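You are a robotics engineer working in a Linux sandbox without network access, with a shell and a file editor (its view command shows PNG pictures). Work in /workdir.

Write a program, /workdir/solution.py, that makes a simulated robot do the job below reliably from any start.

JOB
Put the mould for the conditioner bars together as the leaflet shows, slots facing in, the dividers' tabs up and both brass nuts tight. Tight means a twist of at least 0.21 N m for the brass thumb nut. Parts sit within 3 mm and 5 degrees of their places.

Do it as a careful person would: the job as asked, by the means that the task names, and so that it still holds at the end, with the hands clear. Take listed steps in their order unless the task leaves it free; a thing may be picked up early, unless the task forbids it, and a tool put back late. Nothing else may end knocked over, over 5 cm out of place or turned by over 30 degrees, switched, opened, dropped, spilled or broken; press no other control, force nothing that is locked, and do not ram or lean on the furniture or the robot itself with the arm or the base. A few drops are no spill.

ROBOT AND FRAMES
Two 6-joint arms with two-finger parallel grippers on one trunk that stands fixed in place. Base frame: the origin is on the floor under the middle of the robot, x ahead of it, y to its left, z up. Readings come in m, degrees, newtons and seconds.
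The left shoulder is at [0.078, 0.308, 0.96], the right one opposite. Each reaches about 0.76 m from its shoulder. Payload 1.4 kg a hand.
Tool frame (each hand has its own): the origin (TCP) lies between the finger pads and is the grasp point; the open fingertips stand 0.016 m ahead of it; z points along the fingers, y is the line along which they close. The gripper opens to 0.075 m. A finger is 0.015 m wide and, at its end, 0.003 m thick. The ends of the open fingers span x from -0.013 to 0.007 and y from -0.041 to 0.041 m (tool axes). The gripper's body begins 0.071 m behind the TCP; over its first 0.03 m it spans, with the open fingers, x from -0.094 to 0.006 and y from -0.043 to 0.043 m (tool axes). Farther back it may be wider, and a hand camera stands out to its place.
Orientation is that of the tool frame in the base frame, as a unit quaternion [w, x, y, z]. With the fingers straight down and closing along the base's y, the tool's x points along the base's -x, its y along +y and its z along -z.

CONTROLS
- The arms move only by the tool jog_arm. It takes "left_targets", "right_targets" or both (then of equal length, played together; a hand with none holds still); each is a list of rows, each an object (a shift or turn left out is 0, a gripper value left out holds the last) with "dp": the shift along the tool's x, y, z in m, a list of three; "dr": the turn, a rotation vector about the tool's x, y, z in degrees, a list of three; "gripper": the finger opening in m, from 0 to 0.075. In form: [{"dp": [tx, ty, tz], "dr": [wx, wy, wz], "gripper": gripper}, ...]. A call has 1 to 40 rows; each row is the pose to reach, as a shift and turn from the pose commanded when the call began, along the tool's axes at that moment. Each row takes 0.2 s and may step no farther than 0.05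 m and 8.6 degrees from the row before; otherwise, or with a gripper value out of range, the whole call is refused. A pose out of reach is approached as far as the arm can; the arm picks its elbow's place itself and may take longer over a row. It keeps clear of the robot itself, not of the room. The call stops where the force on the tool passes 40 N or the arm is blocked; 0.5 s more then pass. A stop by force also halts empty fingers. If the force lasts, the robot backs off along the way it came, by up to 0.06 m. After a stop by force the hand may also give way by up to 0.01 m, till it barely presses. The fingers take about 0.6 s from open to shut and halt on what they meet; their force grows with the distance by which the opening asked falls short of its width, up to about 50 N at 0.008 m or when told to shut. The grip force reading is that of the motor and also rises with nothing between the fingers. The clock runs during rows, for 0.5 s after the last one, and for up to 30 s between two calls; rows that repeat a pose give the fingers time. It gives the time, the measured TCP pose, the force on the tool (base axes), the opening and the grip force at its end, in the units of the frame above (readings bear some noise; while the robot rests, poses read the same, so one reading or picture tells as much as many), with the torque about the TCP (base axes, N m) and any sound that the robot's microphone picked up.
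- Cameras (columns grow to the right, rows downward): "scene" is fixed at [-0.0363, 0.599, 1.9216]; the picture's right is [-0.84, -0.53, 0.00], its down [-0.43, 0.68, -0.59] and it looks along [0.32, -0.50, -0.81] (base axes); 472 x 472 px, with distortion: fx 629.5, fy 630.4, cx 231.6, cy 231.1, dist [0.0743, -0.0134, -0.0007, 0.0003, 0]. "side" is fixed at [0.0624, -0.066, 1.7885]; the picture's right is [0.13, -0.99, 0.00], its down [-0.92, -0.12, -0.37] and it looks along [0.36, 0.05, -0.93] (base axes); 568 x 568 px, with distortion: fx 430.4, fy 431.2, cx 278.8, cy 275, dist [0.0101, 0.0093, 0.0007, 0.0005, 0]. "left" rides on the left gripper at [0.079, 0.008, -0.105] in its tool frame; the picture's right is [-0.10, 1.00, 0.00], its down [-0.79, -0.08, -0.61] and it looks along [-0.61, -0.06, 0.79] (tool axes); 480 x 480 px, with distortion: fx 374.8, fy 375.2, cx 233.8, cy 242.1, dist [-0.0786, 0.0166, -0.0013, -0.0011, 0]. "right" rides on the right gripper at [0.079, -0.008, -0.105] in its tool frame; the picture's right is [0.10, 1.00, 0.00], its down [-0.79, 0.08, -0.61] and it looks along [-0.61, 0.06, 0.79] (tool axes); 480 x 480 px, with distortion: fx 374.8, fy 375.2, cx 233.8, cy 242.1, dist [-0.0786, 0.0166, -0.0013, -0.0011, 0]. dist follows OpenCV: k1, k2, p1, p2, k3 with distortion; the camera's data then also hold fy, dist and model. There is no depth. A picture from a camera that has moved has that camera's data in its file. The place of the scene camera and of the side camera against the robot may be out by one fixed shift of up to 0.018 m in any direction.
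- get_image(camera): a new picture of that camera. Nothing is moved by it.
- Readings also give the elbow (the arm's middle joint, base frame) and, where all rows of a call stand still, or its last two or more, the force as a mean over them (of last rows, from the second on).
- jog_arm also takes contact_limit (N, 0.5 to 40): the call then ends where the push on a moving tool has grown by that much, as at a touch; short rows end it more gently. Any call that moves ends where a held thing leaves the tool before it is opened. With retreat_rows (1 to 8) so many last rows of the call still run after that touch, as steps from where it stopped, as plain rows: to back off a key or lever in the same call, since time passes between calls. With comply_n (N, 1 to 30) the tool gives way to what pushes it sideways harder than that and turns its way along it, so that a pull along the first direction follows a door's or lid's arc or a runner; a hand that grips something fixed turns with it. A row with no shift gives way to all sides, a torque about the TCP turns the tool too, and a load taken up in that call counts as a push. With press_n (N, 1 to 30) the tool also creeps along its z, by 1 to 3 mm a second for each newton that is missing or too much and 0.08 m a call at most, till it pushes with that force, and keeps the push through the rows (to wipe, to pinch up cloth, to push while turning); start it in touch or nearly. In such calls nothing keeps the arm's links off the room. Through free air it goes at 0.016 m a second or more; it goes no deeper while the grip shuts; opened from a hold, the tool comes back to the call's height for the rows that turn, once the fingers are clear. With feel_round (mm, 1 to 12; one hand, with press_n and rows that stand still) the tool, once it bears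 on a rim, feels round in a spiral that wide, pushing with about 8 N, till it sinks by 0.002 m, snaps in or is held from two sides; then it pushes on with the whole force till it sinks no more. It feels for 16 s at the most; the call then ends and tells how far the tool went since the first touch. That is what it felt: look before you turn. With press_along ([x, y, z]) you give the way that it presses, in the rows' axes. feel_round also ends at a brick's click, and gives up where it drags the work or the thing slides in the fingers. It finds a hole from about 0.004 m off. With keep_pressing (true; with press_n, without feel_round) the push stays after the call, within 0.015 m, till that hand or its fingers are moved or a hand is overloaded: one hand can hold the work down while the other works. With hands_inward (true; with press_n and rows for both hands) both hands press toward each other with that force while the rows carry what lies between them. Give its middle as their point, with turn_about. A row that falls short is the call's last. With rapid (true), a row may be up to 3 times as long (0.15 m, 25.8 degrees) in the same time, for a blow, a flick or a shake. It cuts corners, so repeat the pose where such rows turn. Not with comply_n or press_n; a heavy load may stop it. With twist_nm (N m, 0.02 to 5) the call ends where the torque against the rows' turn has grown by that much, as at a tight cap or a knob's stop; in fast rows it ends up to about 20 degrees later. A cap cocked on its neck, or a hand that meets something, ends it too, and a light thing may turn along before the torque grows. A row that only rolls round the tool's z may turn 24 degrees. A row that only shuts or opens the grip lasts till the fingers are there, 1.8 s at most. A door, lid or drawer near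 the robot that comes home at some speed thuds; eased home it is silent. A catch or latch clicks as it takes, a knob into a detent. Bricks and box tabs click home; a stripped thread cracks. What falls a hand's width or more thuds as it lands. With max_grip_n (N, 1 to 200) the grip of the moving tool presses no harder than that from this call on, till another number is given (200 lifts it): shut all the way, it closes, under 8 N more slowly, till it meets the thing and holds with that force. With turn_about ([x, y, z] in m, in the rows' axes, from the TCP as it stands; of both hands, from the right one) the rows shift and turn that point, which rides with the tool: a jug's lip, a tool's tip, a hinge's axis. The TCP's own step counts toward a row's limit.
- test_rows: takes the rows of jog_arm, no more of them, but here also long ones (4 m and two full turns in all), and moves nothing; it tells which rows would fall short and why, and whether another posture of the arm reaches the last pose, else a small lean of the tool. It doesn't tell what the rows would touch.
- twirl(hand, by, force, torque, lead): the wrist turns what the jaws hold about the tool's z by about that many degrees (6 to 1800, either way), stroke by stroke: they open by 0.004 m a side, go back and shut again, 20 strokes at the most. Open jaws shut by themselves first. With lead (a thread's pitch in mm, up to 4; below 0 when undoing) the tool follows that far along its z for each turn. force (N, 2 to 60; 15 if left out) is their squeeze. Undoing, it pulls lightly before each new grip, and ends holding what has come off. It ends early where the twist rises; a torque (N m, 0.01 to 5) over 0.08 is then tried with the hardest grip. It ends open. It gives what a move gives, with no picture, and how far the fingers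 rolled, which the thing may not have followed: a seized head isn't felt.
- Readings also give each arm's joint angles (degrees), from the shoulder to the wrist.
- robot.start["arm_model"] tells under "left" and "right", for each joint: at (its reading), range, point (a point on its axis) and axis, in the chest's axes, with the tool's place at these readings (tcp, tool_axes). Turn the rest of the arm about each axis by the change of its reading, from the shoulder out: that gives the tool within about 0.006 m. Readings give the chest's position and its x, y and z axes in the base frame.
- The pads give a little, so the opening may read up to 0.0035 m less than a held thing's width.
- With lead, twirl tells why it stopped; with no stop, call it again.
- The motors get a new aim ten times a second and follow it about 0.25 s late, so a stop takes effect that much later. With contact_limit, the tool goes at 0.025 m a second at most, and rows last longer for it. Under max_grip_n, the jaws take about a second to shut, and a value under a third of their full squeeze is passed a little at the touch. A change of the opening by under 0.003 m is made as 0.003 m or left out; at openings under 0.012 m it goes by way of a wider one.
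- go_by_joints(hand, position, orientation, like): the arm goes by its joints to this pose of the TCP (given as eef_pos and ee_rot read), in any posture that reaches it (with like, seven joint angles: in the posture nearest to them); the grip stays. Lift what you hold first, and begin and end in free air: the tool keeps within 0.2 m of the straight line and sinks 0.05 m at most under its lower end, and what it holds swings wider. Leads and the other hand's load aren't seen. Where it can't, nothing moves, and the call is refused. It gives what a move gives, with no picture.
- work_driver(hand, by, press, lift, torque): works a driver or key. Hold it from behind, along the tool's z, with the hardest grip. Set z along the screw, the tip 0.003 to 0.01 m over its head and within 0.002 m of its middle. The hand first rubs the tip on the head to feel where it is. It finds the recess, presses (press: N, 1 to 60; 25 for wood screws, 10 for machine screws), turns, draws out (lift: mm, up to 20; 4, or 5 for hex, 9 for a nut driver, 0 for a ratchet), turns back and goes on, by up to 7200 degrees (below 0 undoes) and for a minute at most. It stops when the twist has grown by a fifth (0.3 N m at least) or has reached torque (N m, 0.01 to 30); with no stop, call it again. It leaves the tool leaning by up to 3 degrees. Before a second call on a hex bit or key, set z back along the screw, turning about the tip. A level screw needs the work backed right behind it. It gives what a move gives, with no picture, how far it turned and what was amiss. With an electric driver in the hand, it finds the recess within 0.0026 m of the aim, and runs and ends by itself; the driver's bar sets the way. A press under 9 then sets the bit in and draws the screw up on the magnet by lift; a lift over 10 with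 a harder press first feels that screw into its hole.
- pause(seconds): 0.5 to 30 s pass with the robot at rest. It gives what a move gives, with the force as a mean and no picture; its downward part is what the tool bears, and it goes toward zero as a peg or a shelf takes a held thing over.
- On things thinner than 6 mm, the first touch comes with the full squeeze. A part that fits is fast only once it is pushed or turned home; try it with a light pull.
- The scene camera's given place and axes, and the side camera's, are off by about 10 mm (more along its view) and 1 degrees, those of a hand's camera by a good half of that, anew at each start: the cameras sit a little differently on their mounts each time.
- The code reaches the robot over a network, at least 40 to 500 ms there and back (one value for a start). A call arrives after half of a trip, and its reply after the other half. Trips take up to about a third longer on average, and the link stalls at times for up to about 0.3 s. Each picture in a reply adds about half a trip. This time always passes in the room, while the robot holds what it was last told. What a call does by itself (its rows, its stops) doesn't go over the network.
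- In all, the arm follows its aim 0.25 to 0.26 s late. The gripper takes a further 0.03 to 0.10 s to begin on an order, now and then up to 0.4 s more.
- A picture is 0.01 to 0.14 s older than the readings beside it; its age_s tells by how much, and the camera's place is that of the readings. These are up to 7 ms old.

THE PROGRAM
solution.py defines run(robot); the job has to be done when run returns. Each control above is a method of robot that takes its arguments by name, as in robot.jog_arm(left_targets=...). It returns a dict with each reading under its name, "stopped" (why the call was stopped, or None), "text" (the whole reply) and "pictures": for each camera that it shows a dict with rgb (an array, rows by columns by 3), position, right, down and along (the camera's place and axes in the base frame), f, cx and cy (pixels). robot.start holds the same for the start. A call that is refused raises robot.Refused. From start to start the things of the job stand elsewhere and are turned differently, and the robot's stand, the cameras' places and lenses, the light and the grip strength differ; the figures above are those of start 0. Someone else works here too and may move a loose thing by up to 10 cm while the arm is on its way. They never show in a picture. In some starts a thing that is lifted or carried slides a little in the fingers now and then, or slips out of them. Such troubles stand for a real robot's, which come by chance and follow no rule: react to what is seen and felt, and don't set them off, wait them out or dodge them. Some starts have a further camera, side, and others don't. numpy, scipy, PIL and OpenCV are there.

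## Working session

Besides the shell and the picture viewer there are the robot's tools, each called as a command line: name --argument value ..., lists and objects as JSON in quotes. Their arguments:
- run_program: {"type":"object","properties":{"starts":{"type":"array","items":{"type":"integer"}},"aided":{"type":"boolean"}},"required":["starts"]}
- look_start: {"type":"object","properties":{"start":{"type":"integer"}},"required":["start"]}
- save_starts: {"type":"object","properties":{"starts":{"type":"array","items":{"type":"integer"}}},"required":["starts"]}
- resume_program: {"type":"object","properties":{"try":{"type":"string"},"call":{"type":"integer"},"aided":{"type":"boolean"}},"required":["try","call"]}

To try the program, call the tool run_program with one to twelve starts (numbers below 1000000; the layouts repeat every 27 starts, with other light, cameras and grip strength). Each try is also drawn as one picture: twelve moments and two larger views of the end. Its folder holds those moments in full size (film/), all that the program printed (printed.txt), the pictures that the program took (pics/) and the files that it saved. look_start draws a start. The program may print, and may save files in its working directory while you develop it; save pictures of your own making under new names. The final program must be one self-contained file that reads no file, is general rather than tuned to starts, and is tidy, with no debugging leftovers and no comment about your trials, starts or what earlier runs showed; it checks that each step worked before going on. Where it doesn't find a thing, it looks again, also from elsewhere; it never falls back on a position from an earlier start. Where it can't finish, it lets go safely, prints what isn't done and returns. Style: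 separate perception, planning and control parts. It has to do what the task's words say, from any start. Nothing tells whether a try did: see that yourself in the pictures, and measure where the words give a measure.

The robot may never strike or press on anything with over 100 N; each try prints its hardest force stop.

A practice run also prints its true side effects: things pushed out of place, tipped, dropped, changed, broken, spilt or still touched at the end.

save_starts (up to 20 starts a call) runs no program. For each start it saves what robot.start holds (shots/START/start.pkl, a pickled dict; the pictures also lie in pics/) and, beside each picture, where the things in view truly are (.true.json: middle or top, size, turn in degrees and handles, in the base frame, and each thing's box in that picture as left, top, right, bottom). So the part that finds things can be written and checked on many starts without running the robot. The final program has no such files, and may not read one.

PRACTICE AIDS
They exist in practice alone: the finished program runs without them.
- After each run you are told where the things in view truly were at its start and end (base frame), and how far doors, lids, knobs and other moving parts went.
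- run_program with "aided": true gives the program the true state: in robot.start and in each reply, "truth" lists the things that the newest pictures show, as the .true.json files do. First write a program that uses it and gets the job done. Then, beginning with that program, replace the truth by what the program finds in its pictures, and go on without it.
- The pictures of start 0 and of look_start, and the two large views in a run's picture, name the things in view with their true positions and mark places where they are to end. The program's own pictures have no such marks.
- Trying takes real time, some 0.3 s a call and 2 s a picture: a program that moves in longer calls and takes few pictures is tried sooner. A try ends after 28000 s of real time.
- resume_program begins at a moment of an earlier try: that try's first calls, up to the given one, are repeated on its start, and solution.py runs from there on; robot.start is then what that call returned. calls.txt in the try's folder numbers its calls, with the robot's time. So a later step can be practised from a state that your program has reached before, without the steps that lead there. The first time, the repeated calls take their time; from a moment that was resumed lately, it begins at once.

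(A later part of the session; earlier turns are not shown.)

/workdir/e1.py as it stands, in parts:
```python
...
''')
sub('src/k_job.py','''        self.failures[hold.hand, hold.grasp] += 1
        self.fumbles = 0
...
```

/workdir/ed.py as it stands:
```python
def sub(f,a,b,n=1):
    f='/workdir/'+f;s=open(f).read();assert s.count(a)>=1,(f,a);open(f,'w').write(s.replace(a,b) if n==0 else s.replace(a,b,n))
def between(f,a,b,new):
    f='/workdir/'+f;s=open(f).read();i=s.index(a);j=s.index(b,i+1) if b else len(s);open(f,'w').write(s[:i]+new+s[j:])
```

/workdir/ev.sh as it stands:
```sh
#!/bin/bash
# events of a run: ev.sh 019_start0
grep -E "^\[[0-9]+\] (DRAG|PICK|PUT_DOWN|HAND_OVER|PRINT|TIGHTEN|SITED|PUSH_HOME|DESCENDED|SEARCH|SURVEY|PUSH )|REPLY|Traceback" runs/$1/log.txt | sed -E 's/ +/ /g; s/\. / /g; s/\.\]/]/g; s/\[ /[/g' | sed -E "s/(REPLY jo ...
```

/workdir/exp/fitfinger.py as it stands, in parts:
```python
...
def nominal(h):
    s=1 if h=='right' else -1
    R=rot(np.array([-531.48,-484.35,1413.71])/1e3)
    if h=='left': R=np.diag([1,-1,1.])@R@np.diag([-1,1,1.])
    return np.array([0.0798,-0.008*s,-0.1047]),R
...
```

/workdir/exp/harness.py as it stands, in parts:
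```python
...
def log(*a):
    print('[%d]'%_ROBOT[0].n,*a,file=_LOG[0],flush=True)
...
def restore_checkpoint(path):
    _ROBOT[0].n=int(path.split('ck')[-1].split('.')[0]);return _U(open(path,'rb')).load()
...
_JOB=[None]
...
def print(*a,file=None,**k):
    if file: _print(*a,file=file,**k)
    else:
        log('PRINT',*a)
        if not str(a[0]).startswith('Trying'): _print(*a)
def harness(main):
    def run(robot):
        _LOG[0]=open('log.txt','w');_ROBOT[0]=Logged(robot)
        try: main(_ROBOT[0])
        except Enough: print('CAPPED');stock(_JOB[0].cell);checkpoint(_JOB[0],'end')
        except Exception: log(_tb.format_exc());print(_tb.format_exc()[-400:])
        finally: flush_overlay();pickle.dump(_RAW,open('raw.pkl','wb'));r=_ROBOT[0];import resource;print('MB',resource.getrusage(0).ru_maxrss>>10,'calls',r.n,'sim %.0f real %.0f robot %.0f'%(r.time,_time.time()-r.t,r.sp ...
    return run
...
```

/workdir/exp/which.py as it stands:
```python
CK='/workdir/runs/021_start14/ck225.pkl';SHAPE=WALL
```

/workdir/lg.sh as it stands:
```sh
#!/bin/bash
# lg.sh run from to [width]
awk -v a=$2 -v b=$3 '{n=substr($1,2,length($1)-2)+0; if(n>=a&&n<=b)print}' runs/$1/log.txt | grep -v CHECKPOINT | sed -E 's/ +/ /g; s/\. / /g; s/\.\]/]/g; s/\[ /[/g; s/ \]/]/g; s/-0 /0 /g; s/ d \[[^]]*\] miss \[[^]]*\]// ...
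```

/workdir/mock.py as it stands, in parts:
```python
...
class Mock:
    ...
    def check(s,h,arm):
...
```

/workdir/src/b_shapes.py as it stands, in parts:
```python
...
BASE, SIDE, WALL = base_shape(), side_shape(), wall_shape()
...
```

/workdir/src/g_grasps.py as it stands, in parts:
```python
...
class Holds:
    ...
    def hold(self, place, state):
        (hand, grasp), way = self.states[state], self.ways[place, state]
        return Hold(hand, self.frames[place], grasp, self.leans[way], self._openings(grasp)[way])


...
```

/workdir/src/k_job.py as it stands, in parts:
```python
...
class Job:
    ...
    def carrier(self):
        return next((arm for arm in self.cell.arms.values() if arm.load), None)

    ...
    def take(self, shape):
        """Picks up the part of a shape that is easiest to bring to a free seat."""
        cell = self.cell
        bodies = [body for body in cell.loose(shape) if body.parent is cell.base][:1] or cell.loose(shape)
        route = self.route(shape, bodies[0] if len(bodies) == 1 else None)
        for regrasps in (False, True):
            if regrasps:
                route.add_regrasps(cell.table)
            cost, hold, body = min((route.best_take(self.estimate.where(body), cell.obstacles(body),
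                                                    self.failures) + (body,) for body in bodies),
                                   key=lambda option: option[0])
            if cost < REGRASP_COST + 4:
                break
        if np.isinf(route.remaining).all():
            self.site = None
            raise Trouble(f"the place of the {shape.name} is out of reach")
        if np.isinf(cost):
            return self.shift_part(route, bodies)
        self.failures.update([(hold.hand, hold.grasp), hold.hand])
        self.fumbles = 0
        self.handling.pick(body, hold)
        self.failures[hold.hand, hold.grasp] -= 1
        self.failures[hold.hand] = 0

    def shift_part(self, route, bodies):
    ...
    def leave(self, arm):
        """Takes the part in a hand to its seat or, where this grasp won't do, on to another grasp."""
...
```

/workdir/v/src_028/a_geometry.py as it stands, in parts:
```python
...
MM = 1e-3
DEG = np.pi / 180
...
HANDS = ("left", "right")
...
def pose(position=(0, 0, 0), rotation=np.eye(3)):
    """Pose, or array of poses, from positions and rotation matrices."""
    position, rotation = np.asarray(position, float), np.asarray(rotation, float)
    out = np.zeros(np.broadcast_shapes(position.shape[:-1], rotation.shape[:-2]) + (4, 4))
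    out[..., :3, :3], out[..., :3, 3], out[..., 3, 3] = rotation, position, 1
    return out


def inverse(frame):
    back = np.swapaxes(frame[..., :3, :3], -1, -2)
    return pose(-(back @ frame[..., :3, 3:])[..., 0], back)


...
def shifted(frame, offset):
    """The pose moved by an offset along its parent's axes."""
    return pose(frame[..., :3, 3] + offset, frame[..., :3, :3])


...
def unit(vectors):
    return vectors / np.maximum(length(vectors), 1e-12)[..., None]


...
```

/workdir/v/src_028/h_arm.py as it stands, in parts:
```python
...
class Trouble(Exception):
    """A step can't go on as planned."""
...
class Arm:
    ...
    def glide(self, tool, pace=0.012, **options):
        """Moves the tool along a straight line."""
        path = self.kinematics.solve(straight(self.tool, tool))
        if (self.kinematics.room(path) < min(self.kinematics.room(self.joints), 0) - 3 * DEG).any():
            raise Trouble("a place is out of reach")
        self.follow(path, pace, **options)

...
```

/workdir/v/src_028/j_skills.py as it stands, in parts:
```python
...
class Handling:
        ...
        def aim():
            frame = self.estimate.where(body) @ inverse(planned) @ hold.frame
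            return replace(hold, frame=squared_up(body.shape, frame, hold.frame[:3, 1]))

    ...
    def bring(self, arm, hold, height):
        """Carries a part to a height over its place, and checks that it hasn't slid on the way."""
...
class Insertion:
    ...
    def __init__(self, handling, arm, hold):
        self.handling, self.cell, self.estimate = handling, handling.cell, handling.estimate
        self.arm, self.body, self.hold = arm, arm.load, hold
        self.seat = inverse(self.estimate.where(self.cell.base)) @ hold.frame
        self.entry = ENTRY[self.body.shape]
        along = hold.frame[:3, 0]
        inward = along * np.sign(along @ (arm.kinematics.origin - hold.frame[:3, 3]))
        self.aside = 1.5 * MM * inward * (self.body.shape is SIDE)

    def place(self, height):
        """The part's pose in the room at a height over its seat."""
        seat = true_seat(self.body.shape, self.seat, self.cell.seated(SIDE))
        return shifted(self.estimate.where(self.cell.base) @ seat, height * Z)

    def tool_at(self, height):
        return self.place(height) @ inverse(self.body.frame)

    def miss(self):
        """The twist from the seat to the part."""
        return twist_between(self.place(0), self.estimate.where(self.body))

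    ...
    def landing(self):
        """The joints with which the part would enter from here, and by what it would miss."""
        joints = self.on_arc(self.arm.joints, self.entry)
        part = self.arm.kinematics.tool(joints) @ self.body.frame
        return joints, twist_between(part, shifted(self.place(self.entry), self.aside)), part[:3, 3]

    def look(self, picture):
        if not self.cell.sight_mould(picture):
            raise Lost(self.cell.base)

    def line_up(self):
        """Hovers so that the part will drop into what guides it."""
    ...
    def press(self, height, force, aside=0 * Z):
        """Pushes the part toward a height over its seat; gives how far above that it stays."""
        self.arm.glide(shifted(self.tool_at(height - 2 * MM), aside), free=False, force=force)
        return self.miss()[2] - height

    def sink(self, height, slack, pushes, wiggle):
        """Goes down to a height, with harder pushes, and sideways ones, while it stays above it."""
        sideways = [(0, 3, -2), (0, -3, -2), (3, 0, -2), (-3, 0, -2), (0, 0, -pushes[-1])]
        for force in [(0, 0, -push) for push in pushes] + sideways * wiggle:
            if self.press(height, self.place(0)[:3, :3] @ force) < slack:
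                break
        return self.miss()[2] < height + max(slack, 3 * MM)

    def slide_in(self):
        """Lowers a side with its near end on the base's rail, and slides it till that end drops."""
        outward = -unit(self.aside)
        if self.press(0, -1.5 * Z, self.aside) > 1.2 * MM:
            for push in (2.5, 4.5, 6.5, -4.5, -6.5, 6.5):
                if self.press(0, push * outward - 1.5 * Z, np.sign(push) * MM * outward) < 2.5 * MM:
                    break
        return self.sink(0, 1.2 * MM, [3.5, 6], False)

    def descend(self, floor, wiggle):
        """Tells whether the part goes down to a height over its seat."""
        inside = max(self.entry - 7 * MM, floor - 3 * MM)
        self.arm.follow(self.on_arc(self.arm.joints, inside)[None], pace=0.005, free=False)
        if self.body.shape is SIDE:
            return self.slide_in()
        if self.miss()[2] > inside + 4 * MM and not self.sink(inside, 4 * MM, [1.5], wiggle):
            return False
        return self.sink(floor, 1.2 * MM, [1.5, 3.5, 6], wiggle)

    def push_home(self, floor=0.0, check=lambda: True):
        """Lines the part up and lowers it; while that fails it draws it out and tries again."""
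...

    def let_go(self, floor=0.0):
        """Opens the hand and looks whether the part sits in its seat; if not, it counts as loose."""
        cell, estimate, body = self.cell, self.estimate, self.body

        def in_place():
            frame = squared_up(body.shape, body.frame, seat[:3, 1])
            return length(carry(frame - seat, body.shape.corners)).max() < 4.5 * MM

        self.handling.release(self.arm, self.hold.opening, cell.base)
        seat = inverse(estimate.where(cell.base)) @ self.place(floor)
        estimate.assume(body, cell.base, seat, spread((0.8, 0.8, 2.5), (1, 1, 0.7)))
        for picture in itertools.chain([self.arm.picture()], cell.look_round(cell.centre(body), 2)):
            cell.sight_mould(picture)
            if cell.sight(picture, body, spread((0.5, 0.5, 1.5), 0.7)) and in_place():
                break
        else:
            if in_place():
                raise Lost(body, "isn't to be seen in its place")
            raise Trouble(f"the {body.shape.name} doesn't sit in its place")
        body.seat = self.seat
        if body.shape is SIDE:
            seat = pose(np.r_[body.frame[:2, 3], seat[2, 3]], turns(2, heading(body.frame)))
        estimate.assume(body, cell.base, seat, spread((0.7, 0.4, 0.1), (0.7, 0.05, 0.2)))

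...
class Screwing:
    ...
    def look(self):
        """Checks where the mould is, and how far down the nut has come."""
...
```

```bash
cd /workdir; cat > t59.py <<'E'
import re,glob
for f in sorted(glob.glob('runs/028_*/log.txt')):
    side=False;seq=None
    for l in open(f):
        if 'PUSH_HOME' in l: side=' side ' in l;info=' '.join(l.split()[4:10])
        if side and '] DESCEND t' in l: seq=[];n=l.split()[0]
        elif seq is not None and 'follow' in l:
            m=re.findall(r'\[([^\]]*)\]',l);seq.append(round(float(m[3].split()[2])-2))
        elif seq is not None and 'DESCENDED' in l: print(f[9:16],n,info[:24],l.split()[2],seq[1:]);seq=None
E
python3 t59.py
```

```text
start29 [121] left c[-12. 0. 42.] tilt False [4, 8, 8, 8, 8, 5, 5, 5, 5]
start29 [144] left c[-12. 0. 42.] tilt True [8, 7, 7, 7, 7, 4, 4, 3, 2]
start29 [193] right c[-12. 0. 42.] til True [1, 1]
start34 [157] left c[-12. 0. 42.] tilt True [4, 3, 3, 3, 2, 2, 2]
start34 [188] left c[12. 0. 42.] tilt  True [2, 2, 2, 1]
start35 [120] left c[-12. 0. 42.] tilt True [5, 5, 5, 5, 3, 3, 3, 2, 2]
start35 [152] left c[36. 0. 42.] tilt  True [2, 2, 2, 2]
start37 [122] left c[-12. 0. 42.] tilt True [3, 3, 3, 3, 2, 2, 2]
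start37 [159] right c[-36. 0. 42.] til True [1, 1]
start39 [98] left c[-12. 0. 42.] tilt True [2, 2, 2, 2]
start39 [130] left c[12. 0. 42.] tilt  True [2, 2, 2, 2]
start40 [89] left c[12. 0. 42.] tilt  True [2, 2, 2, 2]
start40 [138] right c[-36. 0. 42.] til True [1, 1]
start42 [130] left c[-12. 0. 42.] tilt True [1, 1]
start42 [189] right c[-12. 0. 42.] til True [1, 1, 0]
start45 [124] left c[-12. 0. 42.] tilt False [9, 9, 9, 9, 9, 9, 9, 9, 9]
start45 [143] left c[-12. 0. 42.] tilt False [10, 10, 10, 10, 9, 9, 9, 9, 9]
start45 [162] left c[-12. 0. 42.] tilt False [8, 8, 8, 8, 8, 8, 8, 8, 8]
start45 [184] left c[-12. 0. 42.] tilt False [8, 8, 8, 8, 9, 9, 8, 8, 8]
start45 [202] left c[-12. 0. 42.] tilt False [9, 10, 10, 10, 10, 10, 10, 10, 9]
start45 [218] left c[-12. 0. 42.] tilt False [8, 8, 8, 8, 8, 8, 8, 8, 8]
start45 [235] left c[-12. 0. 42.] tilt False [9, 8, 8, 8, 8, 8, 8, 8, 8]
start45 [251] left c[-12. 0. 42.] tilt False [9, 9, 8, 9, 8, 8, 8, 8, 8]
start45 [270] left c[-12. 0. 42.] tilt False [8, 8, 8, 8, 9, 8, 9, 8, 8]
start45 [309] left c[-12. 0. 42.] tilt False [10, 10, 10, 10, 10, 9, 9, 9, 9]
start45 [327] left c[-12. 0. 42.] tilt False [10, 10, 10, 10, 10, 9, 9, 9, 9]
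start45 [348] left c[-12. 0. 42.] tilt False [10, 10, 10, 9, 10, 9, 9, 9, 9]
start45 [391] left c[-12. 0. 42.] tilt True [6, 5, 5, 5, 2, 1]
start45 [415] left c[12. 0. 42.] tilt  True [2, 3, 2, 1, 1]
start47 [71] left c[-12. 0. 42.] tilt True [2, 3, 2, 2, 2]
start47 [103] left c[12. 0. 42.] tilt  True [1, 1]
start49 [143] left c[12. 0. 42.] tilt  False [10, 10, 10, 10, 10, 10, 10, 10, 10]
start49 [161] left c[12. 0. 42.] tilt  False [10, 10, 10, 10, 10, 10, 10, 10, 10]
start49 [177] left c[12. 0. 42.] tilt  False [8, 8, 8, 8, 8, 8, 8, 8, 8]
start49 [195] left c[12. 0. 42.] tilt  False [8, 8, 10, 10, 7, 7, 7, 7, 7]
start49 [211] left c[12. 0. 42.] tilt  False [8, 8, 8, 8, 8, 8, 8, 8, 7]
start49 [230] left c[12. 0. 42.] tilt  False [9, 9, 9, 9, 8, 7, 9, 9, 8]
start49 [263] left c[-12. 0. 42.] tilt False [8, 8, 8, 9, 8, 8, 8, 8, 8]
start49 [280] left c[-12. 0. 42.] tilt False [9, 9, 9, 9, 8, 8, 8, 8, 9]
start49 [299] left c[-12. 0. 42.] tilt False [9, 9, 9, 9, 8, 8, 9, 9, 9]
start49 [317] left c[-12. 0. 42.] tilt False [6, 7, 7, 7, 6, 6, 6, 6, 6]
start49 [335] left c[-12. 0. 42.] tilt False [9, 9, 9, 9, 8, 8, 8, 8, 8]
start49 [354] left c[-12. 0. 42.] tilt False [8, 8, 8, 8, 8, 8, 8, 8, 8]
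start49 [371] left c[-12. 0. 42.] tilt False [8, 9, 8, 8, 8, 8, 9, 9, 8]
start49 [388] left c[-12. 0. 42.] tilt False [8, 8, 8, 8, 8, 8, 8, 8, 8]
start49 [406] left c[-12. 0. 42.] tilt False [8, 9, 9, 9, 9, 9, 8, 8, 8]
start49 [443] left c[-12. 0. 42.] tilt False [8, 8, 8, 8, 8, 9, 8, 8, 8]
start49 [461] left c[-12. 0. 42.] tilt False [8, 8, 8, 8, 8, 7, 8, 8, 8]
start49 [480] left c[-12. 0. 42.] tilt False [8, 8, 8, 8, 8, 8, 8, 8, 8]
start49 [499] left c[-12. 0. 42.] tilt False [8, 8, 8, 8, 8, 8, 8, 8, 8]
start49 [518] left c[-12. 0. 42.] tilt False [8, 8, 8, 8, 8, 8, 8, 8, 8]
start49 [536] left c[-12. 0. 42.] tilt False [9, 9, 9, 9, 8, 8, 8, 8, 8]
start49 [561] left c[-12. 0. 42.] tilt True [1, 1, 2, 1]
start49 [649] right c[-12. 0. 42.] til True [2, 2, 2, 2]
start50 [126] left c[12. 0. 42.] tilt  True [1, 3, 3, 3, 2, 4, 3]
start50 [159] left c[-12. 0. 42.] tilt False [7, 8, 7, 7, 6, 6, 11, 8, 8]
start50 [183] left c[-12. 0. 42.] tilt False [10, 10, 10, 10, 8, 8, 8, 8, 8]
start50 [202] left c[-12. 0. 42.] tilt False [10, 10, 10, 10, 8, 8, 9, 8, 8]
start50 [219] left c[-12. 0. 42.] tilt False [10, 10, 10, 10, 8, 8, 9, 9, 8]
start50 [236] left c[-12. 0. 42.] tilt False [9, 8, 8, 8, 8, 8, 8, 8, 8]
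start50 [272] left c[-12. 0. 42.] tilt True [2, 2, 2, 2]
start53 [102] left c[12. 0. 42.] tilt  True [2, 2, 2, 2]
start53 [124] left c[-12. 0. 42.] tilt True [5, 2, 1]
```

```bash
cd /workdir; cat > e2.py <<'E'
from ed import *
between('src/j_skills.py','    def slide_in(self):','    def descend(self','''    def slide_in(self):
        """Lowers a side with its near end on the base's rail, and slides it till that end drops.

        A side that stays up altogether has missed its groove, and is first pushed across to it.
        """
        lengthwise, across = -unit(self.aside), -self.place(0)[:3, 1]
        height = self.press(0, -1.5 * Z, self.aside)
        for push in (2, 3.5, 5, -2.5, -4.5):
            if height > 6.5 * MM:
                height = self.press(0, push * across - 1.5 * Z, self.aside + np.sign(push) * 2 * MM * across)
        if height > 1.2 * MM:
            for push in (2.5, 4.5, 6.5, -4.5, -6.5, 6.5):
                if self.press(0, push * lengthwise - 1.5 * Z, np.sign(push) * MM * lengthwise) < 2.5 * MM:
                    break
        return self.sink(0, 1.2 * MM, [3.5, 6], False)

''')
sub('src/k_job.py','''        self.failures[hold.hand, hold.grasp] -= 1
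        self.failures[hold.hand] = 0
''','''        self.failures.subtract({(hold.hand, hold.grasp): 1} | {hand: self.failures[hand] for hand in HANDS})
''')
E
cat ed.py; python3 e2.py; sed -n '/def slide_in/,/def push_home/p' src/j_skills.py; python3 --version; cat src/f_seats.py; cat mock.py | head -70; cat mockall.sh; cat build.py
```

```text
def sub(f,a,b,n=1):
    f='/workdir/'+f;s=open(f).read();assert s.count(a)>=1,(f,a);open(f,'w').write(s.replace(a,b) if n==0 else s.replace(a,b,n))
def between(f,a,b,new):
    f='/workdir/'+f;s=open(f).read();i=s.index(a);j=s.index(b,i+1) if b else len(s);open(f,'w').write(s[:i]+new+s[j:])
    def slide_in(self):
        """Lowers a side with its near end on the base's rail, and slides it till that end drops.

        A side that stays up altogether has missed its groove, and is first pushed across to it.
        """
        lengthwise, across = -unit(self.aside), -self.place(0)[:3, 1]
        height = self.press(0, -1.5 * Z, self.aside)
        for push in (2, 3.5, 5, -2.5, -4.5):
            if height > 6.5 * MM:
                height = self.press(0, push * across - 1.5 * Z, self.aside + np.sign(push) * 2 * MM * across)
        if height > 1.2 * MM:
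            for push in (2.5, 4.5, 6.5, -4.5, -6.5, 6.5):
                if self.press(0, push * lengthwise - 1.5 * Z, np.sign(push) * MM * lengthwise) < 2.5 * MM:
                    break
        return self.sink(0, 1.2 * MM, [3.5, 6], False)

    def descend(self, floor, wiggle):
        """Tells whether the part goes down to a height over its seat."""
        inside = max(self.entry - 7 * MM, floor - 3 * MM)
        self.arm.follow(self.on_arc(self.arm.joints, inside)[None], pace=0.005, free=False)
        if self.body.shape is SIDE:
            return self.slide_in()
        if self.miss()[2] > inside + 4 * MM and not self.sink(inside, 4 * MM, [1.5], wiggle):
            return False
        return self.sink(floor, 1.2 * MM, [1.5, 3.5, 6], wiggle)

    def push_home(self, floor=0.0, check=lambda: True):
Python 3.13.15
# ======================================================================================
# Planning: where the parts belong
# ======================================================================================

def across_base(xs, z):
    return pose(np.array([(x, 0, z) for x in xs]) * MM, turns(2, np.pi / 2))


# The leaflet's steps, in their order: each shape with its poses on the base.
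SEATS = {
    SIDE: pose(np.array([(0, s * GROOVE_Y, SLAB_TOP) for s in (-1, 1)]) * MM, [UPRIGHT, FLIP_Z]),
    WALL: across_base((-WIDE_SLOT_X, WIDE_SLOT_X), FLOOR_TOP),
    DIVIDER: across_base(np.arange(-2, 3) * SLOT_PITCH, FLOOR_TOP),
    BAR: across_base((-STUD_X, STUD_X), SLAB_TOP + SIDE_HEIGHT),
    NUT: across_base((-STUD_X, STUD_X), SLAB_TOP + SIDE_HEIGHT + BAR_THICK),
}
# How far above its seat each part first meets what guides it.
ENTRY = {SIDE: 11.2 * MM, WALL: 47 * MM, DIVIDER: 47 * MM, BAR: 20 * MM, NUT: 10 * MM}
THREAD_START, THREAD_PITCH = 8 * MM, 1.25 * MM
STROKE_STEP = 4 * DEG
# The tool on a nut that it turns; pitched by the first angle, it has its wrist on the stud's axis.
ON_NUT = [pose(14 * MM * Z, FLIP_X @ turns(1, pitch * DEG)) @ pose(-7 * MM * Z) for pitch in (-14, -20, -7, 0)]


def true_seat(shape, seat, sides):
    """A seat on the base; that of a plate lies between the slots of the sides as they stand."""
    if shape not in (WALL, DIVIDER):
        return seat
    slots = [carry(side.frame, np.array([carry(inverse(side.seat), seat[None, :3, 3])[0]
                                         * (1, 0, 1) + 4.5 * MM * Y]))[0] for side in sides]
    across = (slots[1] - slots[0]) * np.sign((slots[1] - slots[0]) @ seat[:3, 0])
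    return pose(np.r_[np.mean(slots, 0)[:2], seat[2, 3]], turns(2, np.arctan2(across[1], across[0])))


def stroke(kinematics, axis, tool, rise=0.0):
    """The longest clockwise sweep of a tool, given in a frame, round that frame's z axis.

    The tool must be able to rise so far from anywhere on it.
    """
    tools = axis @ pose(rotation=turns(2, -np.arange(0, 4 * np.pi, STROKE_STEP))) @ tool
    fine = kinematics.room(kinematics.solve(np.array([tools, shifted(tools, rise * Z)]))).min(0) > 4 * DEG
    runs = np.split(np.arange(len(fine)), np.flatnonzero(np.diff(fine)) + 1)
    return tools[max((run for run in runs if fine[run[0]]), key=len, default=[])]
# dry run without physics or pictures: the estimate is the truth. usage: mock.py <ckpt or 008-start> ...
from sv import *
import lib,types
G=vars(lib);exec(compile(open('/workdir/exp/harness.py').read(),'harness','exec'),G);globals().update({k:v for k,v in G.items() if k not in('__name__','print')})
class Mock:
    class Refused(Exception): pass
    def __init__(s,q):
        s.q=q;s.c={h:q[h].copy() for h in HANDS};s.w=dict(left=.075,right=.075);s.t=0;s.K={h:Kinematics(h) for h in HANDS};s.width=0;s.job=None;s.fast=False;s.hits={};s.start=s.reply()
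    def reply(s):
        o=dict(stopped=None,text='time_s',time_s=s.t)
        for h in HANDS:o.update({h+'_joint angles':np.insert(s.q[h]/DEG,2,0),h+'_eef_pos':s.K[h].tool(s.q[h])[:3,3],h+'_grip_width':s.w[h],h+'_moment':[0,0,0],h+'_contact_force':[0,0,0],h+'_grip_force':0})
        return o
    def pause(s,seconds): s.t+=seconds;return s.reply()
    def go_by_joints(s,hand,position,orientation,like): s.c[hand]=np.delete(like,2)*DEG;s.t+=1;return s.reply()
    def jog_arm(s,**k):
        h='left' if 'left_targets' in k else 'right';K=s.K[h];T0=K.tool(s.c[h]);last=T0;arm=s.job.cell.arms[h];rows=k[h+'_targets'];assert 0<len(rows)<=40
        for r in rows:
            T=T0@pose(r['dp'],rot(np.array(r['dr'])*DEG));d=twist_between(last,T);assert length(d[:3])<.05 and length(d[3:])<8.6*DEG and 0<=r['gripper']<=.075;last=T
            c=K.solve(T)
            if K.room(c)<-9*DEG: log('MOCK out of reach',c/DEG)
            s.c[h]=c;e=c-s.q[h]-arm.offset(c);f=arm.lead[:,1]*0+FRICTION
            q=s.q[h]+np.sign(e)*(abs(e)-f).clip(0);s.t+=.2
            if s.contact is not None:
                # forces are taken up by what is touched
                q=s.q[h]+np.sign(e-s.contact)*(abs(e-s.contact)-f).clip(0)
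            if not(s.fast and K.tool(q)[2,3]>K.tool(s.q[h])[2,3]+1e-3): s.q[h]=q
            s.w[h]=r['gripper'] if r['gripper']>0 else s.w[h] if arm.load else s.width
            s.check(h,arm)
        s.t+=.8;return s.reply()
    contact=None
    def check(s,h,arm):
        cell=s.job.cell;E=cell.estimate;st=arm.state;T=arm.kinematics.tool(s.q[h]+E.joint_errors(h,s.q[h],st.lag,st.noise))
        P=carry(T,hand_points(st.eye,s.w[h],True));L=carry(T@arm.load.frame,thin_out(arm.load.shape.points,.008)) if arm.load else P[:0]
        def hit(n,d):
            if d<-2.5*MM and d<s.hits.get((n,_ROBOT[0].n),0)-1e-3: s.hits[n,_ROBOT[0].n]=d;log('MOCK HIT',n,'%.1f'%(d/MM))
        for nm,Q in(('hand',P),('load',L)):
            if not len(Q): continue
            hit(nm+'/ground',(Q[:,2]-np.where(cell.finder.boards[MAP.index(Q)],BOARD_Z,TABLE_Z)).min()+1*MM)
            for sh,F in cell.placed(arm.load or s.target,hand=other(h)):
                l=carry(inverse(F),Q);l=l[length(l-sh.centre)<sh.radius]
                if len(l) and not(nm=='load' and sh is BASE and arm.load.shape in(BAR,NUT)):hit(nm+'/'+sh.name,sh.depth(l).min()+(1*MM if nm=='load' else 0))
    target=None
def patch(M):
    Arm.picture=lambda a:a.hand
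    Cell.sight=lambda c,p,b,d=None:True;Cell.sight_load=lambda c,p,b:True
    Finder.refine=lambda f,b,p:p
    lost=[]
    @after(Cell,'lose')
    def _(old,c,b):
        if b is not c.base and b in c.estimate.bodies and b.parent is None:lost.append((b.shape,b.frame,b.in_holder))
        old(c,b)
    def search(c,s):
        c.last_seen.pop(s,0)
        if not lost: raise Trouble('mock search')
        while lost:
            sh,F,h=lost.pop();c.estimate.add_body(sh,F,spread(1,1)).in_holder=h
    Cell.search=search
    @after(Handling,'push')
    def _(old,s,b,*a): M[0].target=b;return old(s,b,*a)
    Cell.survey=lambda c:None
    @after(Handling,'close_in')
    def _(old,s,arm,b,hold,f):
        M[0].width=hold.grasp.width-.5*MM;M[0].target=b if hold.lean or b.shape is BASE else None;return old(s,arm,b,hold,f)
    @after(Arm,'follow')
    def _(old,arm,path,*a,force=0*Z,**k):
        m=M[0];m.fast=force[2]>0
        if k.get('max_grip_n')==HARDEST:m.width=.027
        if force.any():m.contact=arm.offset(arm.reading,force)-arm.offset(arm.reading)
        try:return old(arm,path,*a,force=0*Z,**k) if not m.__setattr__('contact',None) else 0
        finally:m.fast=False
#!/bin/bash
# dry runs of layouts from their truth
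for s in "$@"; do OMP_NUM_THREADS=1 nice -n 19 python3 mock.py t$s 2>&1 | tr '\n' ' ' | cut -c1-400; echo; done
import glob,sys
def source(extra=None):
    parts=[open(f).read().strip('\n') for f in sorted(glob.glob('/workdir/src/*.py'))]
    if extra: parts+=[open(e).read().strip('\n') for e in extra]
    return '\n\n\n'.join(parts)+'\n'
if __name__=='__main__':
    open('/workdir/solution.py','w').write(source(sys.argv[1:]))
```

```bash
cd /workdir; cat > e3.py <<'E'
from ed import *
sub('src/k_job.py','''        self.failures.subtract({(hold.hand, hold.grasp): 1} | {hand: self.failures[hand] for hand in HANDS})
''','''        self.failures[hold.hand, hold.grasp] -= 1
        self.failures["left"] = self.failures["right"] = 0
''')
E
python3 e3.py; ls runs/028_start49/ck1[2-4]* runs/028_start45/ck1[0-3]*; ./ev.sh 028_start45 | sed -n 8,14p; cat > exp/x_leave.py <<'E'
def main(robot):
    t=robot.start['time_s']
    job=restore_checkpoint(CK[min(CK,key=lambda k:abs(k-t))]);_JOB[0]=job
    for a in job.cell.arms.values(): a.kinematics.limits[1,0]=67*DEG;a.nominal.limits[1,0]=67*DEG
    try: job.leave(job.carrier());print('LEFT')
    except Trouble as t: print('FAILED',t)
run=harness(main)
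E
echo "CK={338:'/workdir/runs/028_start49/ck134.pkl'}" > exp/which.py; python3 build.py exp/harness.py exp/which.py exp/x_leave.py; sed -n 134p runs/028_start49/calls.txt
```

```text
runs/028_start45/ck102.pkl
runs/028_start45/ck115.pkl
runs/028_start49/ck131.pkl
runs/028_start49/ck134.pkl
[102] SITED [487 -51 109]
[102] PICK t=246 side left c[-12 0 42] tilt 28 lean 20 open 47 at [594 279 749]
[115] PUSH_HOME t=274 side left c[-12 0 42] tilt 21 lean 0 open 30 at [453 -62 760] seat [0 36]
[134] DESCENDED False [0.2 0.8 8.9] [-0 -0.1 0 ]
[153] DESCENDED False [-0.5 2 8.7] [0.2 0.1 0.1]
[172] DESCENDED False [-0.5 2 7.8] [0.1 0.1 0.1]
[173] PRINT Trying again: the side won't go into its place.
134 337.9 s jog_arm
```

resume_program --try "028_start49" --call 134 --aided true

```text
start 49: the program ran to its end; ended at 485 s after 82 calls; force stops 0; side effects: mould side1 is still touched; picture: runs/029_start49/film.png
truly, at the start (base frame, m): mould base middle [0.567, -0.087, 0.787], turned 151.0 degrees; slotted side middle [0.733, 0.284, 0.775], turned 74.0 degrees; end wall middle [0.665, -0.331, 0.771], turned -85.0 degrees; clamp bar middle [0.491, 0.331, 0.754], turned 1.0 degrees; slotted side middle [0.636, 0.207, 0.775], turned -88.0 degrees; end wall middle [0.671, -0.401, 0.771], turned -85.0 degrees; clamp bar middle [0.515, 0.218, 0.757], turned -88.0 degrees; pink divider middle [0.517, -0.304, 0.783], turned -85.0 degrees; pink divider middle [0.521, -0.354, 0.783], turned -85.0 degrees; pink divider middle [0.526, -0.404, 0.783], turned -85.0 degrees; pink divider middle [0.53, -0.454, 0.783], turned -85.0 degrees; pink divider middle [0.535, -0.503, 0.783], turned -85.0 degrees; brass thumb nut middle [0.439, 0.152,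 0.758], turned -61.0 degrees; brass thumb nut middle [0.416, 0.084, 0.754], turned 91.0 degrees; parts board middle [0.585, -0.398, 0.751], turned -85.0 degrees
truly, at the end (base frame, m): mould base middle [0.496, -0.09, 0.787], turned 91.0 degrees; slotted side middle [0.733, 0.284, 0.775], turned 74.0 degrees; end wall middle [0.665, -0.331, 0.771], turned -85.0 degrees; clamp bar middle [0.491, 0.331, 0.754], turned 1.0 degrees; slotted side middle [0.476, -0.093, 0.818], turned 92.0 degrees; end wall middle [0.671, -0.401, 0.771], turned -85.0 degrees; clamp bar middle [0.516, 0.218, 0.757], turned -88.0 degrees; pink divider middle [0.517, -0.304, 0.783], turned -85.0 degrees; pink divider middle [0.521, -0.354, 0.783], turned -85.0 degrees; pink divider middle [0.526, -0.404, 0.783], turned -85.0 degrees; pink divider middle [0.53, -0.454, 0.783], turned -85.0 degrees; pink divider middle [0.535, -0.503, 0.783], turned -85.0 degrees; brass thumb nut middle [0.439, 0.152, 0.758], turned -61.0 degrees; brass thumb nut middle [0.416, 0.084, 0.754], turned 91.0 degrees; parts board middle [0.585, -0.398, 0.751], turned -85.0 degrees; parts board middle [0.586, 0.205, 0.744], turned -88.0 degrees
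FAILED the side won't go into its place
MB 135 calls 216 sim 485 real 413 robot 403
```

```bash
cd /workdir; ./lg.sh 029_start49 134 190 200 | grep -v "sight base"
```

```text
[134] LEAVE t=0 
[134] PUSH_HOME t=0 side left c[12 0 42] tilt 30 lean 0 open 30 at [459 -90 760] seat [0 36]
[135] follow l [-1.3 2.3 -8] [0.4 0.6 -0.1] F [-1.5, 3.1, -3.2] w 0.0139
[136] sight side True n 94 e0.70 col0.92 con0.69 s0.2 | n 93 e0.69 col0.93 con0.71 s0.1 | n203 e0.65 col0.92 con0.68 s0.0 shift [0 0 0] [0 0 0] est-true [-3.7 -2.1 1.7] yaw -0.1 tilt 1/5
[137] follow l [1 0 -1] [0 0 0.2] F [2.2, -1.4, -1.2] w 0.0139
[138] sight side True n 94 e0.69 col0.92 con0.71 s0.2 | n 93 e0.68 col0.92 con0.72 s0.2 | n203 e0.68 col0.91 con0.69 s0.1 shift [0 0 -0] [0 0 -0] est-true [-4.4 -2.5 1] yaw 0.3 tilt 1/6
[139] follow l [1.5 0.7 0.1] [0.1 -0.2 0.3] F [2.6, -1.8, -1.6] w 0.0139
[140] follow l [-0.1 -0.9 0] [-0.2 0 -0.1] F [0.1, -0.1, -1.6] w 0.0139
[141] follow l [0.5 0 0] [-0.1 -0.1 0] F [-1.4, 0.1, -2.2] w 0.0139
[141] settle [-1.3 -1 0] [0.1 0.2 -0.3] -> [-0.6 -0.1 0] [0.4 -0.2 -0] 0.9
[142] sight side True n204 e0.69 col0.94 con0.69 s0.3 | n204 e0.70 col0.93 con0.69 s0.2 | n203 e0.71 col0.94 con0.70 s0.1 shift [0 0 -0] [0 0 -0] est-true [-3 -2.1 1.1] yaw -0.1 tilt 1/5
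[143] follow l [1 0 1.1] [0 -0.2 -0.1] F [-2.1, 2.0, -1.4] w 0.0139
[144] follow l [0 -0.2 0.2] [0 0 0] F [-1.6, 1.7, -1.5] w 0.0139
[144] settle [0 -0.7 0] [0.4 -0.2 0.3] -> [0.2 -0.4 0] [0.5 -0.4 0] 0.8
[144] DESCEND t=352 
[145] follow l [1.7 -2.3 7.2] [-0.7 -0.6 -0.1] F [-3.3, 3.8, -1.7] w 0.0139
[146] follow l [1.1 -2 11.7] [-0.8 -0.1 -0.2] F [-0.4, 0.2, 2.9] w 0.0139
[147] follow l [1.9 -2.4 9.7] [-0.9 -0.1 -0.2] F [-2.5, 1.9, 1.0] w 0.0139
[148] follow l [1.7 -2.7 9.7] [-1 0 -0.1] F [-1.2, 2.3, 1.6] w 0.0139
[149] follow l [1 -3.3 9.8] [-0.9 -0.1 -0.2] F [1.5, -1.4, 1.8] w 0.0139
[150] follow l [4.4 -3.1 12.1] [-1 -1.3 -0.1] F [-2.9, 2.8, 0.2] w 0.0139
[151] follow l [12.7 -3.8 12.7] [-1.2 -3.2 0.6] F [0.4, 0.3, 0.1] w 0.0139
[152] follow l [14 -2.3 12.9] [-1.4 -3.1 0.5] F [1.6, 0.2, 1.4] w 0.0139
[153] follow l [13.7 -2.2 13] [-1.3 -2.9 0.7] F [0.8, 0.2, 0.2] w 0.0139
[154] follow l [13.5 -2.4 12.8] [-1.3 -2.9 0.7] F [-1.2, 1.5, 0.7] w 0.0139
[155] follow l [13 -3.5 13.1] [-1.3 -2.7 0.8] F [3.1, -1.7, 1.0] w 0.0139
[156] follow l [12.1 -2.9 11.2] [-1.1 -2.5 0.7] F [2.1, -0.3, 1.3] w 0.0139
[157] follow l [10.7 -1.8 11] [-1.3 -2.2 0.6] F [-2.2, 1.0, -0.2] w 0.0139
[158] follow l [10.6 -2.9 11] [-1.3 -2.2 0.6] F [-1.0, 2.3, 1.1] w 0.0139
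[159] follow l [10.5 -2.9 10.9] [-1.3 -2.2 0.6] F [0.0, 0.1, 1.1] w 0.0139
[159] DESCENDED False [11.9 -3.9 8.6] [-1.3 -2.2 0.6]
[160] follow l [1.8 -0.6 -3.1] [0 -0.1 0.1] F [1.0, 0.1, -2.4] w 0.0139
[161] follow l [-0.4 1.4 -8.1] [0.5 0.5 -0.1] F [3.4, -3.0, -0.7] w 0.0139
[162] sight side True n209 e0.67 col0.93 con0.65 s4.6 | n210 e0.66 col0.94 con0.64 s1.8 | n211 e0.65 col0.92 con0.64 s0.6 shift [-1 0.1 0.6] [1.1 0.9 0.2] est-true [-5.6 -4.5 1.7] yaw 0.0 tilt 2/5
[163] follow l [0.7 0.5 -3.8] [0.2 0.3 0.2] F [2.9, -2.1, -1.4] w 0.0139
[164] sight side True n206 e0.69 col0.93 con0.66 s0.3 | n 90 e0.72 col0.93 con0.72 s0.9 | n 90 e0.69 col0.92 con0.73 s0.7 shift [0.4 0.4 0.1] [-0.2 -0.4 0.1] est-true [-4.5 -2.4 1.7] yaw 0.4 tilt 1/6
[165] follow l [1.6 0.5 1.2] [0 -0.2 0.2] F [1.6, -1.3, -1.0] w 0.0139
[166] follow l [0.9 0.9 0.1] [0 0 0.2] F [2.0, -1.7, -0.9] w 0.0139
[167] follow l [0.7 0.6 0] [0.1 -0.1 0.1] F [1.6, -1.4, -1.1] w 0.0139
[168] follow l [-0.3 -0.1 -0.2] [-0.1 0.1 -0] F [1.6, -1.6, -1.4] w 0.0139
[168] settle [-1 -1.1 0] [0.3 0.3 -0.2] -> [0.1 0.5 0] [0.6 0 -0.1] 0.9
[169] sight side True n206 e0.69 col0.91 con0.67 s1.0 | n205 e0.67 col0.91 con0.67 s0.6 | n 90 e0.70 col0.92 con0.69 s0.7 shift [-0.3 -0.1 -0.1] [0 0.3 -0.1] est-true [-5 -2.7 0.5] yaw 0.2 tilt 1/6
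[170] follow l [1.2 -0.4 1.6] [-0.2 -0.1 0.1] F [3.0, -2.7, -1.4] w 0.0139
[171] follow l [0.2 -1 0.2] [-0.2 -0.2 -0.1] F [0.1, -0.5, -1.7] w 0.0139
[172] follow l [0.5 -1 0.6] [-0.2 -0.2 -0] F [0.5, 0.9, -1.0] w 0.0139
[173] follow l [-0.4 0.3 -0.1] [0 0.2 -0] F [-1.1, 0.8, -1.2] w 0.0139
[173] settle [0.5 0.5 0] [0.6 -0.3 0.1] -> [0.4 -0.3 0] [0.4 -0.4 -0.1] 0.8
[173] DESCEND t=404 
[174] follow l [1.9 -2 9.1] [-0.7 -0.7 -0] F [-4.3, 3.3, -0.9] w 0.0139
[175] follow l [1.5 -2 11.9] [-0.9 -0.2 0] F [-1.6, 1.2, 3.0] w 0.0139
[176] follow l [2 -2.5 10.4] [-0.8 -0.1 -0.1] F [1.2, -0.8, 3.2] w 0.0139
[177] follow l [2.1 -2.4 10.5] [-0.9 -0.1 -0] F [1.4, -0.8, 3.1] w 0.0139
[178] follow l [1.5 -2.6 9.8] [-1.1 -0.4 -0.2] F [-3.3, 1.7, 1.0] w 0.0139
[179] follow l [6.1 -3 12.6] [-1.2 -1.7 0.1] F [-0.1, 1.6, 1.5] w 0.0139
[180] follow l [12.3 -3.7 12.7] [-1.3 -3.2 0.6] F [0.3, 0.5, 0.1] w 0.0139
[181] follow l [13.7 -2 13.1] [-1.3 -2.9 0.9] F [0.5, 0.9, 1.3] w 0.0139
[182] follow l [13.6 -2 12.9] [-1.4 -2.8 1] F [-0.9, 1.8, 0.4] w 0.0139
[183] follow l [13.4 -2 13] [-1.3 -2.8 0.9] F [1.3, -0.6, 2.0] w 0.0139
[184] follow l [12.9 -3.3 11.8] [-1.2 -2.7 0.9] F [1.3, 0.8, 1.7] w 0.0139
[185] follow l [12.8 -3.2 11.9] [-1.2 -2.6 0.9] F [2.9, -0.3, 1.5] w 0.0139
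[186] follow l [12.3 -1.4 11.7] [-1.2 -2.5 0.9] F [-0.8, 2.0, 0.4] w 0.0139
[187] follow l [12.3 -2.1 11.7] [-1.2 -2.5 0.9] F [-1.5, 2.5, -0.3] w 0.0139
[188] follow l [12.1 -2.3 11.8] [-1.3 -2.4 0.8] F [3.1, -0.2, 1.8] w 0.0139
[188] DESCENDED False [13.6 -3.2 9.5] [-1.3 -2.4 0.8]
[189] follow l [-0.1 1.4 -4.9] [0.3 0.2 0.1] F [2.4, -1.3, -1.1] w 0.0139
[190] follow l [0.6 0 2.8] [-0.5 -0.2 -0.1] F [-2.8, 2.5, -2.1] w 0.0139
```

```bash
cd /workdir; cat > e4.py <<'E'
from ed import *
f='src/j_skills.py'
between(f,'    def slide_in(self):','    def descend(self','''    def slide_in(self):
        """Lowers a side with its near end on the base's rail, and slides it till that end drops."""
        outward = -unit(self.aside)
        if self.press(0, -1.5 * Z, self.aside) > 1.2 * MM:
            for push in (2.5, 4.5, 6.5, -4.5, -6.5, 6.5):
                if self.press(0, push * outward - 1.5 * Z, np.sign(push) * MM * outward) < 2.5 * MM:
                    break
        return self.sink(0, 1.2 * MM, [3.5, 6], False)

''')
sub(f,'''        self.aside = 1.5 * MM * inward * (self.body.shape is SIDE)
''','''        self.aside = 1.5 * MM * inward * (self.body.shape is SIDE)
        self.beside = 0.0       # how far the part is aimed off its seat, toward its own -y
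''')
sub(f,'''    def tool_at(self, height):
        return self.place(height) @ inverse(self.body.frame)
''','''    def aim(self, height):
        return self.place(height) @ pose(-self.beside * Y)

    def tool_at(self, height):
        return self.aim(height) @ inverse(self.body.frame)
''')
sub(f,'shifted(self.place(self.entry), self.aside)), part[:3, 3]','shifted(self.aim(self.entry), self.aside)), part[:3, 3]')
between(f,'    def push_home(self','    def let_go(self','''    def push_home(self, floor=0.0, check=lambda: True):
        """Lines the part up and lowers it; while that fails it draws it out and tries again.

        A side may lean in the fingers unseen, so one that misses its groove is next aimed beside it.
        """
        for attempt, beside in enumerate((3.5 * MM, 7 * MM, -3.5 * MM, 0)):
            self.look(self.handling.bring(self.arm, self.hold, self.entry + 0.022))
            self.line_up()
            if self.descend(floor, wiggle=attempt > 0) and check():
                return
            if self.body.shape is SIDE and self.miss()[2] > 6 * MM:
                self.beside = beside
            self.arm.glide(shifted(self.arm.tool, (self.entry + 0.02 - self.miss()[2]) * Z), free=False)
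        raise Trouble(f"the {self.body.shape.name} won't go into its place")

''')
E
python3 e4.py; python3 build.py exp/harness.py exp/which.py exp/x_leave.py
```

```text
(no output)
```

resume_program --try "028_start49" --call 134 --aided true

```text
start 49: the program ran to its end; ended at 441 s after 62 calls; force stops 0; side effects: none; picture: runs/030_start49/film.png
truly, at the start (base frame, m): mould base middle [0.567, -0.087, 0.787], turned 151.0 degrees; slotted side middle [0.733, 0.284, 0.775], turned 74.0 degrees; end wall middle [0.665, -0.331, 0.771], turned -85.0 degrees; clamp bar middle [0.491, 0.331, 0.754], turned 1.0 degrees; slotted side middle [0.636, 0.207, 0.775], turned -88.0 degrees; end wall middle [0.671, -0.401, 0.771], turned -85.0 degrees; clamp bar middle [0.515, 0.218, 0.757], turned -88.0 degrees; pink divider middle [0.517, -0.304, 0.783], turned -85.0 degrees; pink divider middle [0.521, -0.354, 0.783], turned -85.0 degrees; pink divider middle [0.526, -0.404, 0.783], turned -85.0 degrees; pink divider middle [0.53, -0.454, 0.783], turned -85.0 degrees; pink divider middle [0.535, -0.503, 0.783], turned -85.0 degrees; brass thumb nut middle [0.439, 0.152, 0.758], turned -61.0 degrees; brass thumb nut middle [0.416, 0.084, 0.754], turned 91.0 degrees; parts board middle [0.585, -0.398, 0.751], turned -85.0 degrees
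truly, at the end (base frame, m): mould base middle [0.496, -0.09, 0.787], turned 91.0 degrees; slotted side middle [0.733, 0.284, 0.775], turned 74.0 degrees; end wall middle [0.665, -0.331, 0.771], turned -85.0 degrees; clamp bar middle [0.491, 0.331, 0.754], turned 1.0 degrees; slotted side middle [0.46, -0.091, 0.788], turned 91.0 degrees; end wall middle [0.671, -0.401, 0.771], turned -85.0 degrees; clamp bar middle [0.516, 0.218, 0.757], turned -88.0 degrees; pink divider middle [0.517, -0.304, 0.783], turned -85.0 degrees; pink divider middle [0.521, -0.354, 0.783], turned -85.0 degrees; pink divider middle [0.526, -0.404, 0.783], turned -85.0 degrees; pink divider middle [0.53, -0.454, 0.783], turned -85.0 degrees; pink divider middle [0.535, -0.503, 0.783], turned -85.0 degrees; brass thumb nut middle [0.439, 0.152, 0.758], turned -61.0 degrees; brass thumb nut middle [0.416, 0.084, 0.754], turned 91.0 degrees; parts board middle [0.586, 0.205, 0.744], turned -88.0 degrees; parts board middle [0.585, -0.398, 0.751], turned -85.0 degrees
LEFT
MB 136 calls 196 sim 441 real 303 robot 294
```

```bash
cd /workdir; ./lg.sh 030_start49 134 230 200 | grep -E "DESCEND|sight side|settle|TROUBLE|LET_GO" | cut -c1-30,110-200;  ./lg.sh 030_start49 160 230 120 | grep -E "follow|DESC"
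```

```text
[136] sight side True n 94 e0.con0.70 s0.1 shift [0 0 0] [0 0 0] est-true [-4.1 -2.2 1.9] yaw -0.2 tilt 0/5
[138] sight side True n 94 e0.con0.36 s1.4 shift [0 0 0] [0 0 0] est-true [-4.1 -2.2 1.1] yaw 0.4 tilt 1/5
[140] settle [-0.5 -1.6 0] [0 
[141] sight side True n203 e0.con0.74 s0.1 shift [0 0 -0] [0 0 -0] est-true [-4.7 -1.8 1.3] yaw -0.1 tilt 1/5
[145] settle [0 -1.5 0] [0.1 -
[145] DESCEND t=355 
[155] DESCENDED False [1.6 -2.
[158] sight side True n202 e0.con0.67 s0.1 shift [-0.1 0.3 0.4] [0.5 0 0] est-true [-3.6 -1.5 1.9] yaw 0.6 tilt 1/5
[160] sight side True n202 e0.con0.71 s0.2 shift [-0.1 0.1 0.1] [0.2 0.1 0] est-true [-4.3 -2.4 1.6] yaw 0.3 tilt 0/5
[162] settle [-1.9 -2.4 0] [-0
[163] sight side True n202 e0.con0.70 s0.1 shift [0 0 -0] [0 0 -0] est-true [-3.9 -2.4 1.2] yaw 0.2 tilt 1/5
[164] settle [0.7 -0.1 0] [0.5
[164] DESCEND t=388 
[174] DESCENDED False [-2.4 -1
[177] sight side True n 91 e0.con0.61 s0.2 shift [0 0.3 0.3] [0.2 0 -0] est-true [-3.8 -1.8 1.5] yaw 0.7 tilt 1/6
[179] sight side True n206 e0.con0.69 s0.3 shift [-0.2 -0.5 -0.3] [-0.5 0.2 -0] est-true [-4.1 -2.9 1.1] yaw -0.4 tilt 1/
[184] settle [-2.1 -0.9 0] [0.
[185] sight side True n206 e0.con0.69 s0.2 shift [-0.1 -0.1 -0] [0 0.1 0] est-true [-4.1 -3.1 0.8] yaw 0.1 tilt 1/5
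[186] settle [1.1 -0.5 0] [0.5
[186] DESCEND t=425 
[193] DESCENDED True [-5.8 -1.
[193] LET_GO t=437 
[196] sight side True n118 e0.1] yaw 0.2 tilt 0/0
[161] follow l [1.2 -0.6 1.7] [-0.2 -0.2 -0] F [0.0, 0.6, -2.0] w 0.0139
[162] follow l [0.2 0 0.1] [0 0 0] F [-3.1, 2.1, -1.7] w 0.0139
[164] follow l [0.3 -0.5 0.3] [-0.1 0 0] F [-1.4, 0.9, -1.0] w 0.0139
[164] DESCEND t=388 
[165] follow l [2 -1.5 7.7] [-0.6 -0.6 0] F [-0.8, 0.0, -0.8] w 0.0139
[166] follow l [1 -1.9 11.4] [-0.7 -0.1 -0.1] F [-1.8, 2.1, 1.9] w 0.0139
[167] follow l [1.1 -0.5 11.4] [-0.7 -0.1 -0.1] F [-2.7, 2.3, 2.3] w 0.0139
[168] follow l [0.7 -0.9 11.4] [-0.7 -0.1 -0.1] F [-2.4, 1.6, 3.4] w 0.0139
[169] follow l [0.7 -0.9 11.3] [-0.7 -0.1 -0.1] F [-2.6, 1.7, 3.0] w 0.0139
[170] follow l [1.1 -1.8 10.3] [-0.6 0 -0] F [0.4, 1.0, 3.2] w 0.0139
[171] follow l [0.6 -1.5 9.6] [-0.5 -0.1 -0.1] F [-1.0, 2.3, 2.3] w 0.0139
[172] follow l [0.7 -1.4 11.4] [-0.6 -0.1 -0.2] F [-1.6, 1.0, 1.2] w 0.0139
[173] follow l [0.9 -1.8 11.3] [-0.6 -0.1 -0.1] F [-1.6, 2.4, 4.7] w 0.0139
[174] follow l [1.1 -1.3 11.4] [-0.5 0 -0] F [-0.8, 1.6, 3.1] w 0.0139
[174] DESCENDED False [-2.4 -1.8 9.3] [-0.5 0 -0]
[175] follow l [1.1 -0.2 -2.6] [0 0 0.1] F [1.4, 0.1, -1.9] w 0.0139
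[176] follow l [0.8 -1.5 5.5] [-0.6 -0.4 -0.2] F [-3.1, 3.0, -1.3] w 0.0139
[178] follow l [1.6 1.7 -4.1] [0.4 0.2 0.4] F [1.5, -1.8, -1.7] w 0.0139
[180] follow l [2.3 -0.1 1.4] [-0.2 -0.3 0.2] F [0.7, -0.4, -1.5] w 0.0139
[181] follow l [1.2 -0.4 0.3] [-0.1 -0.3 0.1] F [-0.3, -0.2, -2.0] w 0.0139
[182] follow l [0.1 0.9 -0.2] [0.2 0.1 0.1] F [-1.0, 1.2, -2.1] w 0.0139
[183] follow l [-0.3 -0.5 0.1] [-0.1 0 -0.2] F [0.6, 0.1, -1.5] w 0.0139
[184] follow l [-0.1 -0.1 0.2] [-0.1 0.1 -0] F [-0.2, 1.0, -2.0] w 0.0139
[186] follow l [0.6 -0.3 1.3] [-0.1 -0.1 0.1] F [2.9, -2.0, -1.2] w 0.0139
[186] DESCEND t=425 
[187] follow l [1.7 -2.1 8.3] [-0.7 -0.7 -0] F [-3.4, 3.5, -1.7] w 0.0139
[188] follow l [2.3 -1.8 5] [-0.7 -0.5 -0] F [-0.8, 1.8, -1.2] w 0.0139
[189] follow l [1.7 -1.1 5.2] [-0.6 -0.4 -0.1] F [-0.2, 0.2, -1.0] w 0.0139
[190] follow l [1.6 -1.5 5.6] [-0.4 -0.3 -0.1] F [0.6, -0.4, -0.6] w 0.0139
[191] follow l [1.4 -1.3 5.3] [-0.3 -0.3 -0.1] F [0.3, -0.3, 0.1] w 0.0139
[192] follow l [1.4 -1.4 3.5] [-0.2 -0.4 0] F [0.9, -1.2, -1.2] w 0.0139
[193] follow l [0.9 -0.8 3.2] [-0.2 -0.4 -0] F [-2.8, 2.1, -0.4] w 0.0139
[193] DESCENDED True [-5.8 -1.1 1.1] [-0.2 -0.4 -0]
[194] follow l [0 -0.1 0.2] [0 0 -0] F [3.4, -1.4, 0.4] w 0.0139
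[195] follow l [-1.1 0.1 -2.6] [0.4 0.3 -0.2] F [-0.3, 0.8, -1.3] w 0.0297
```

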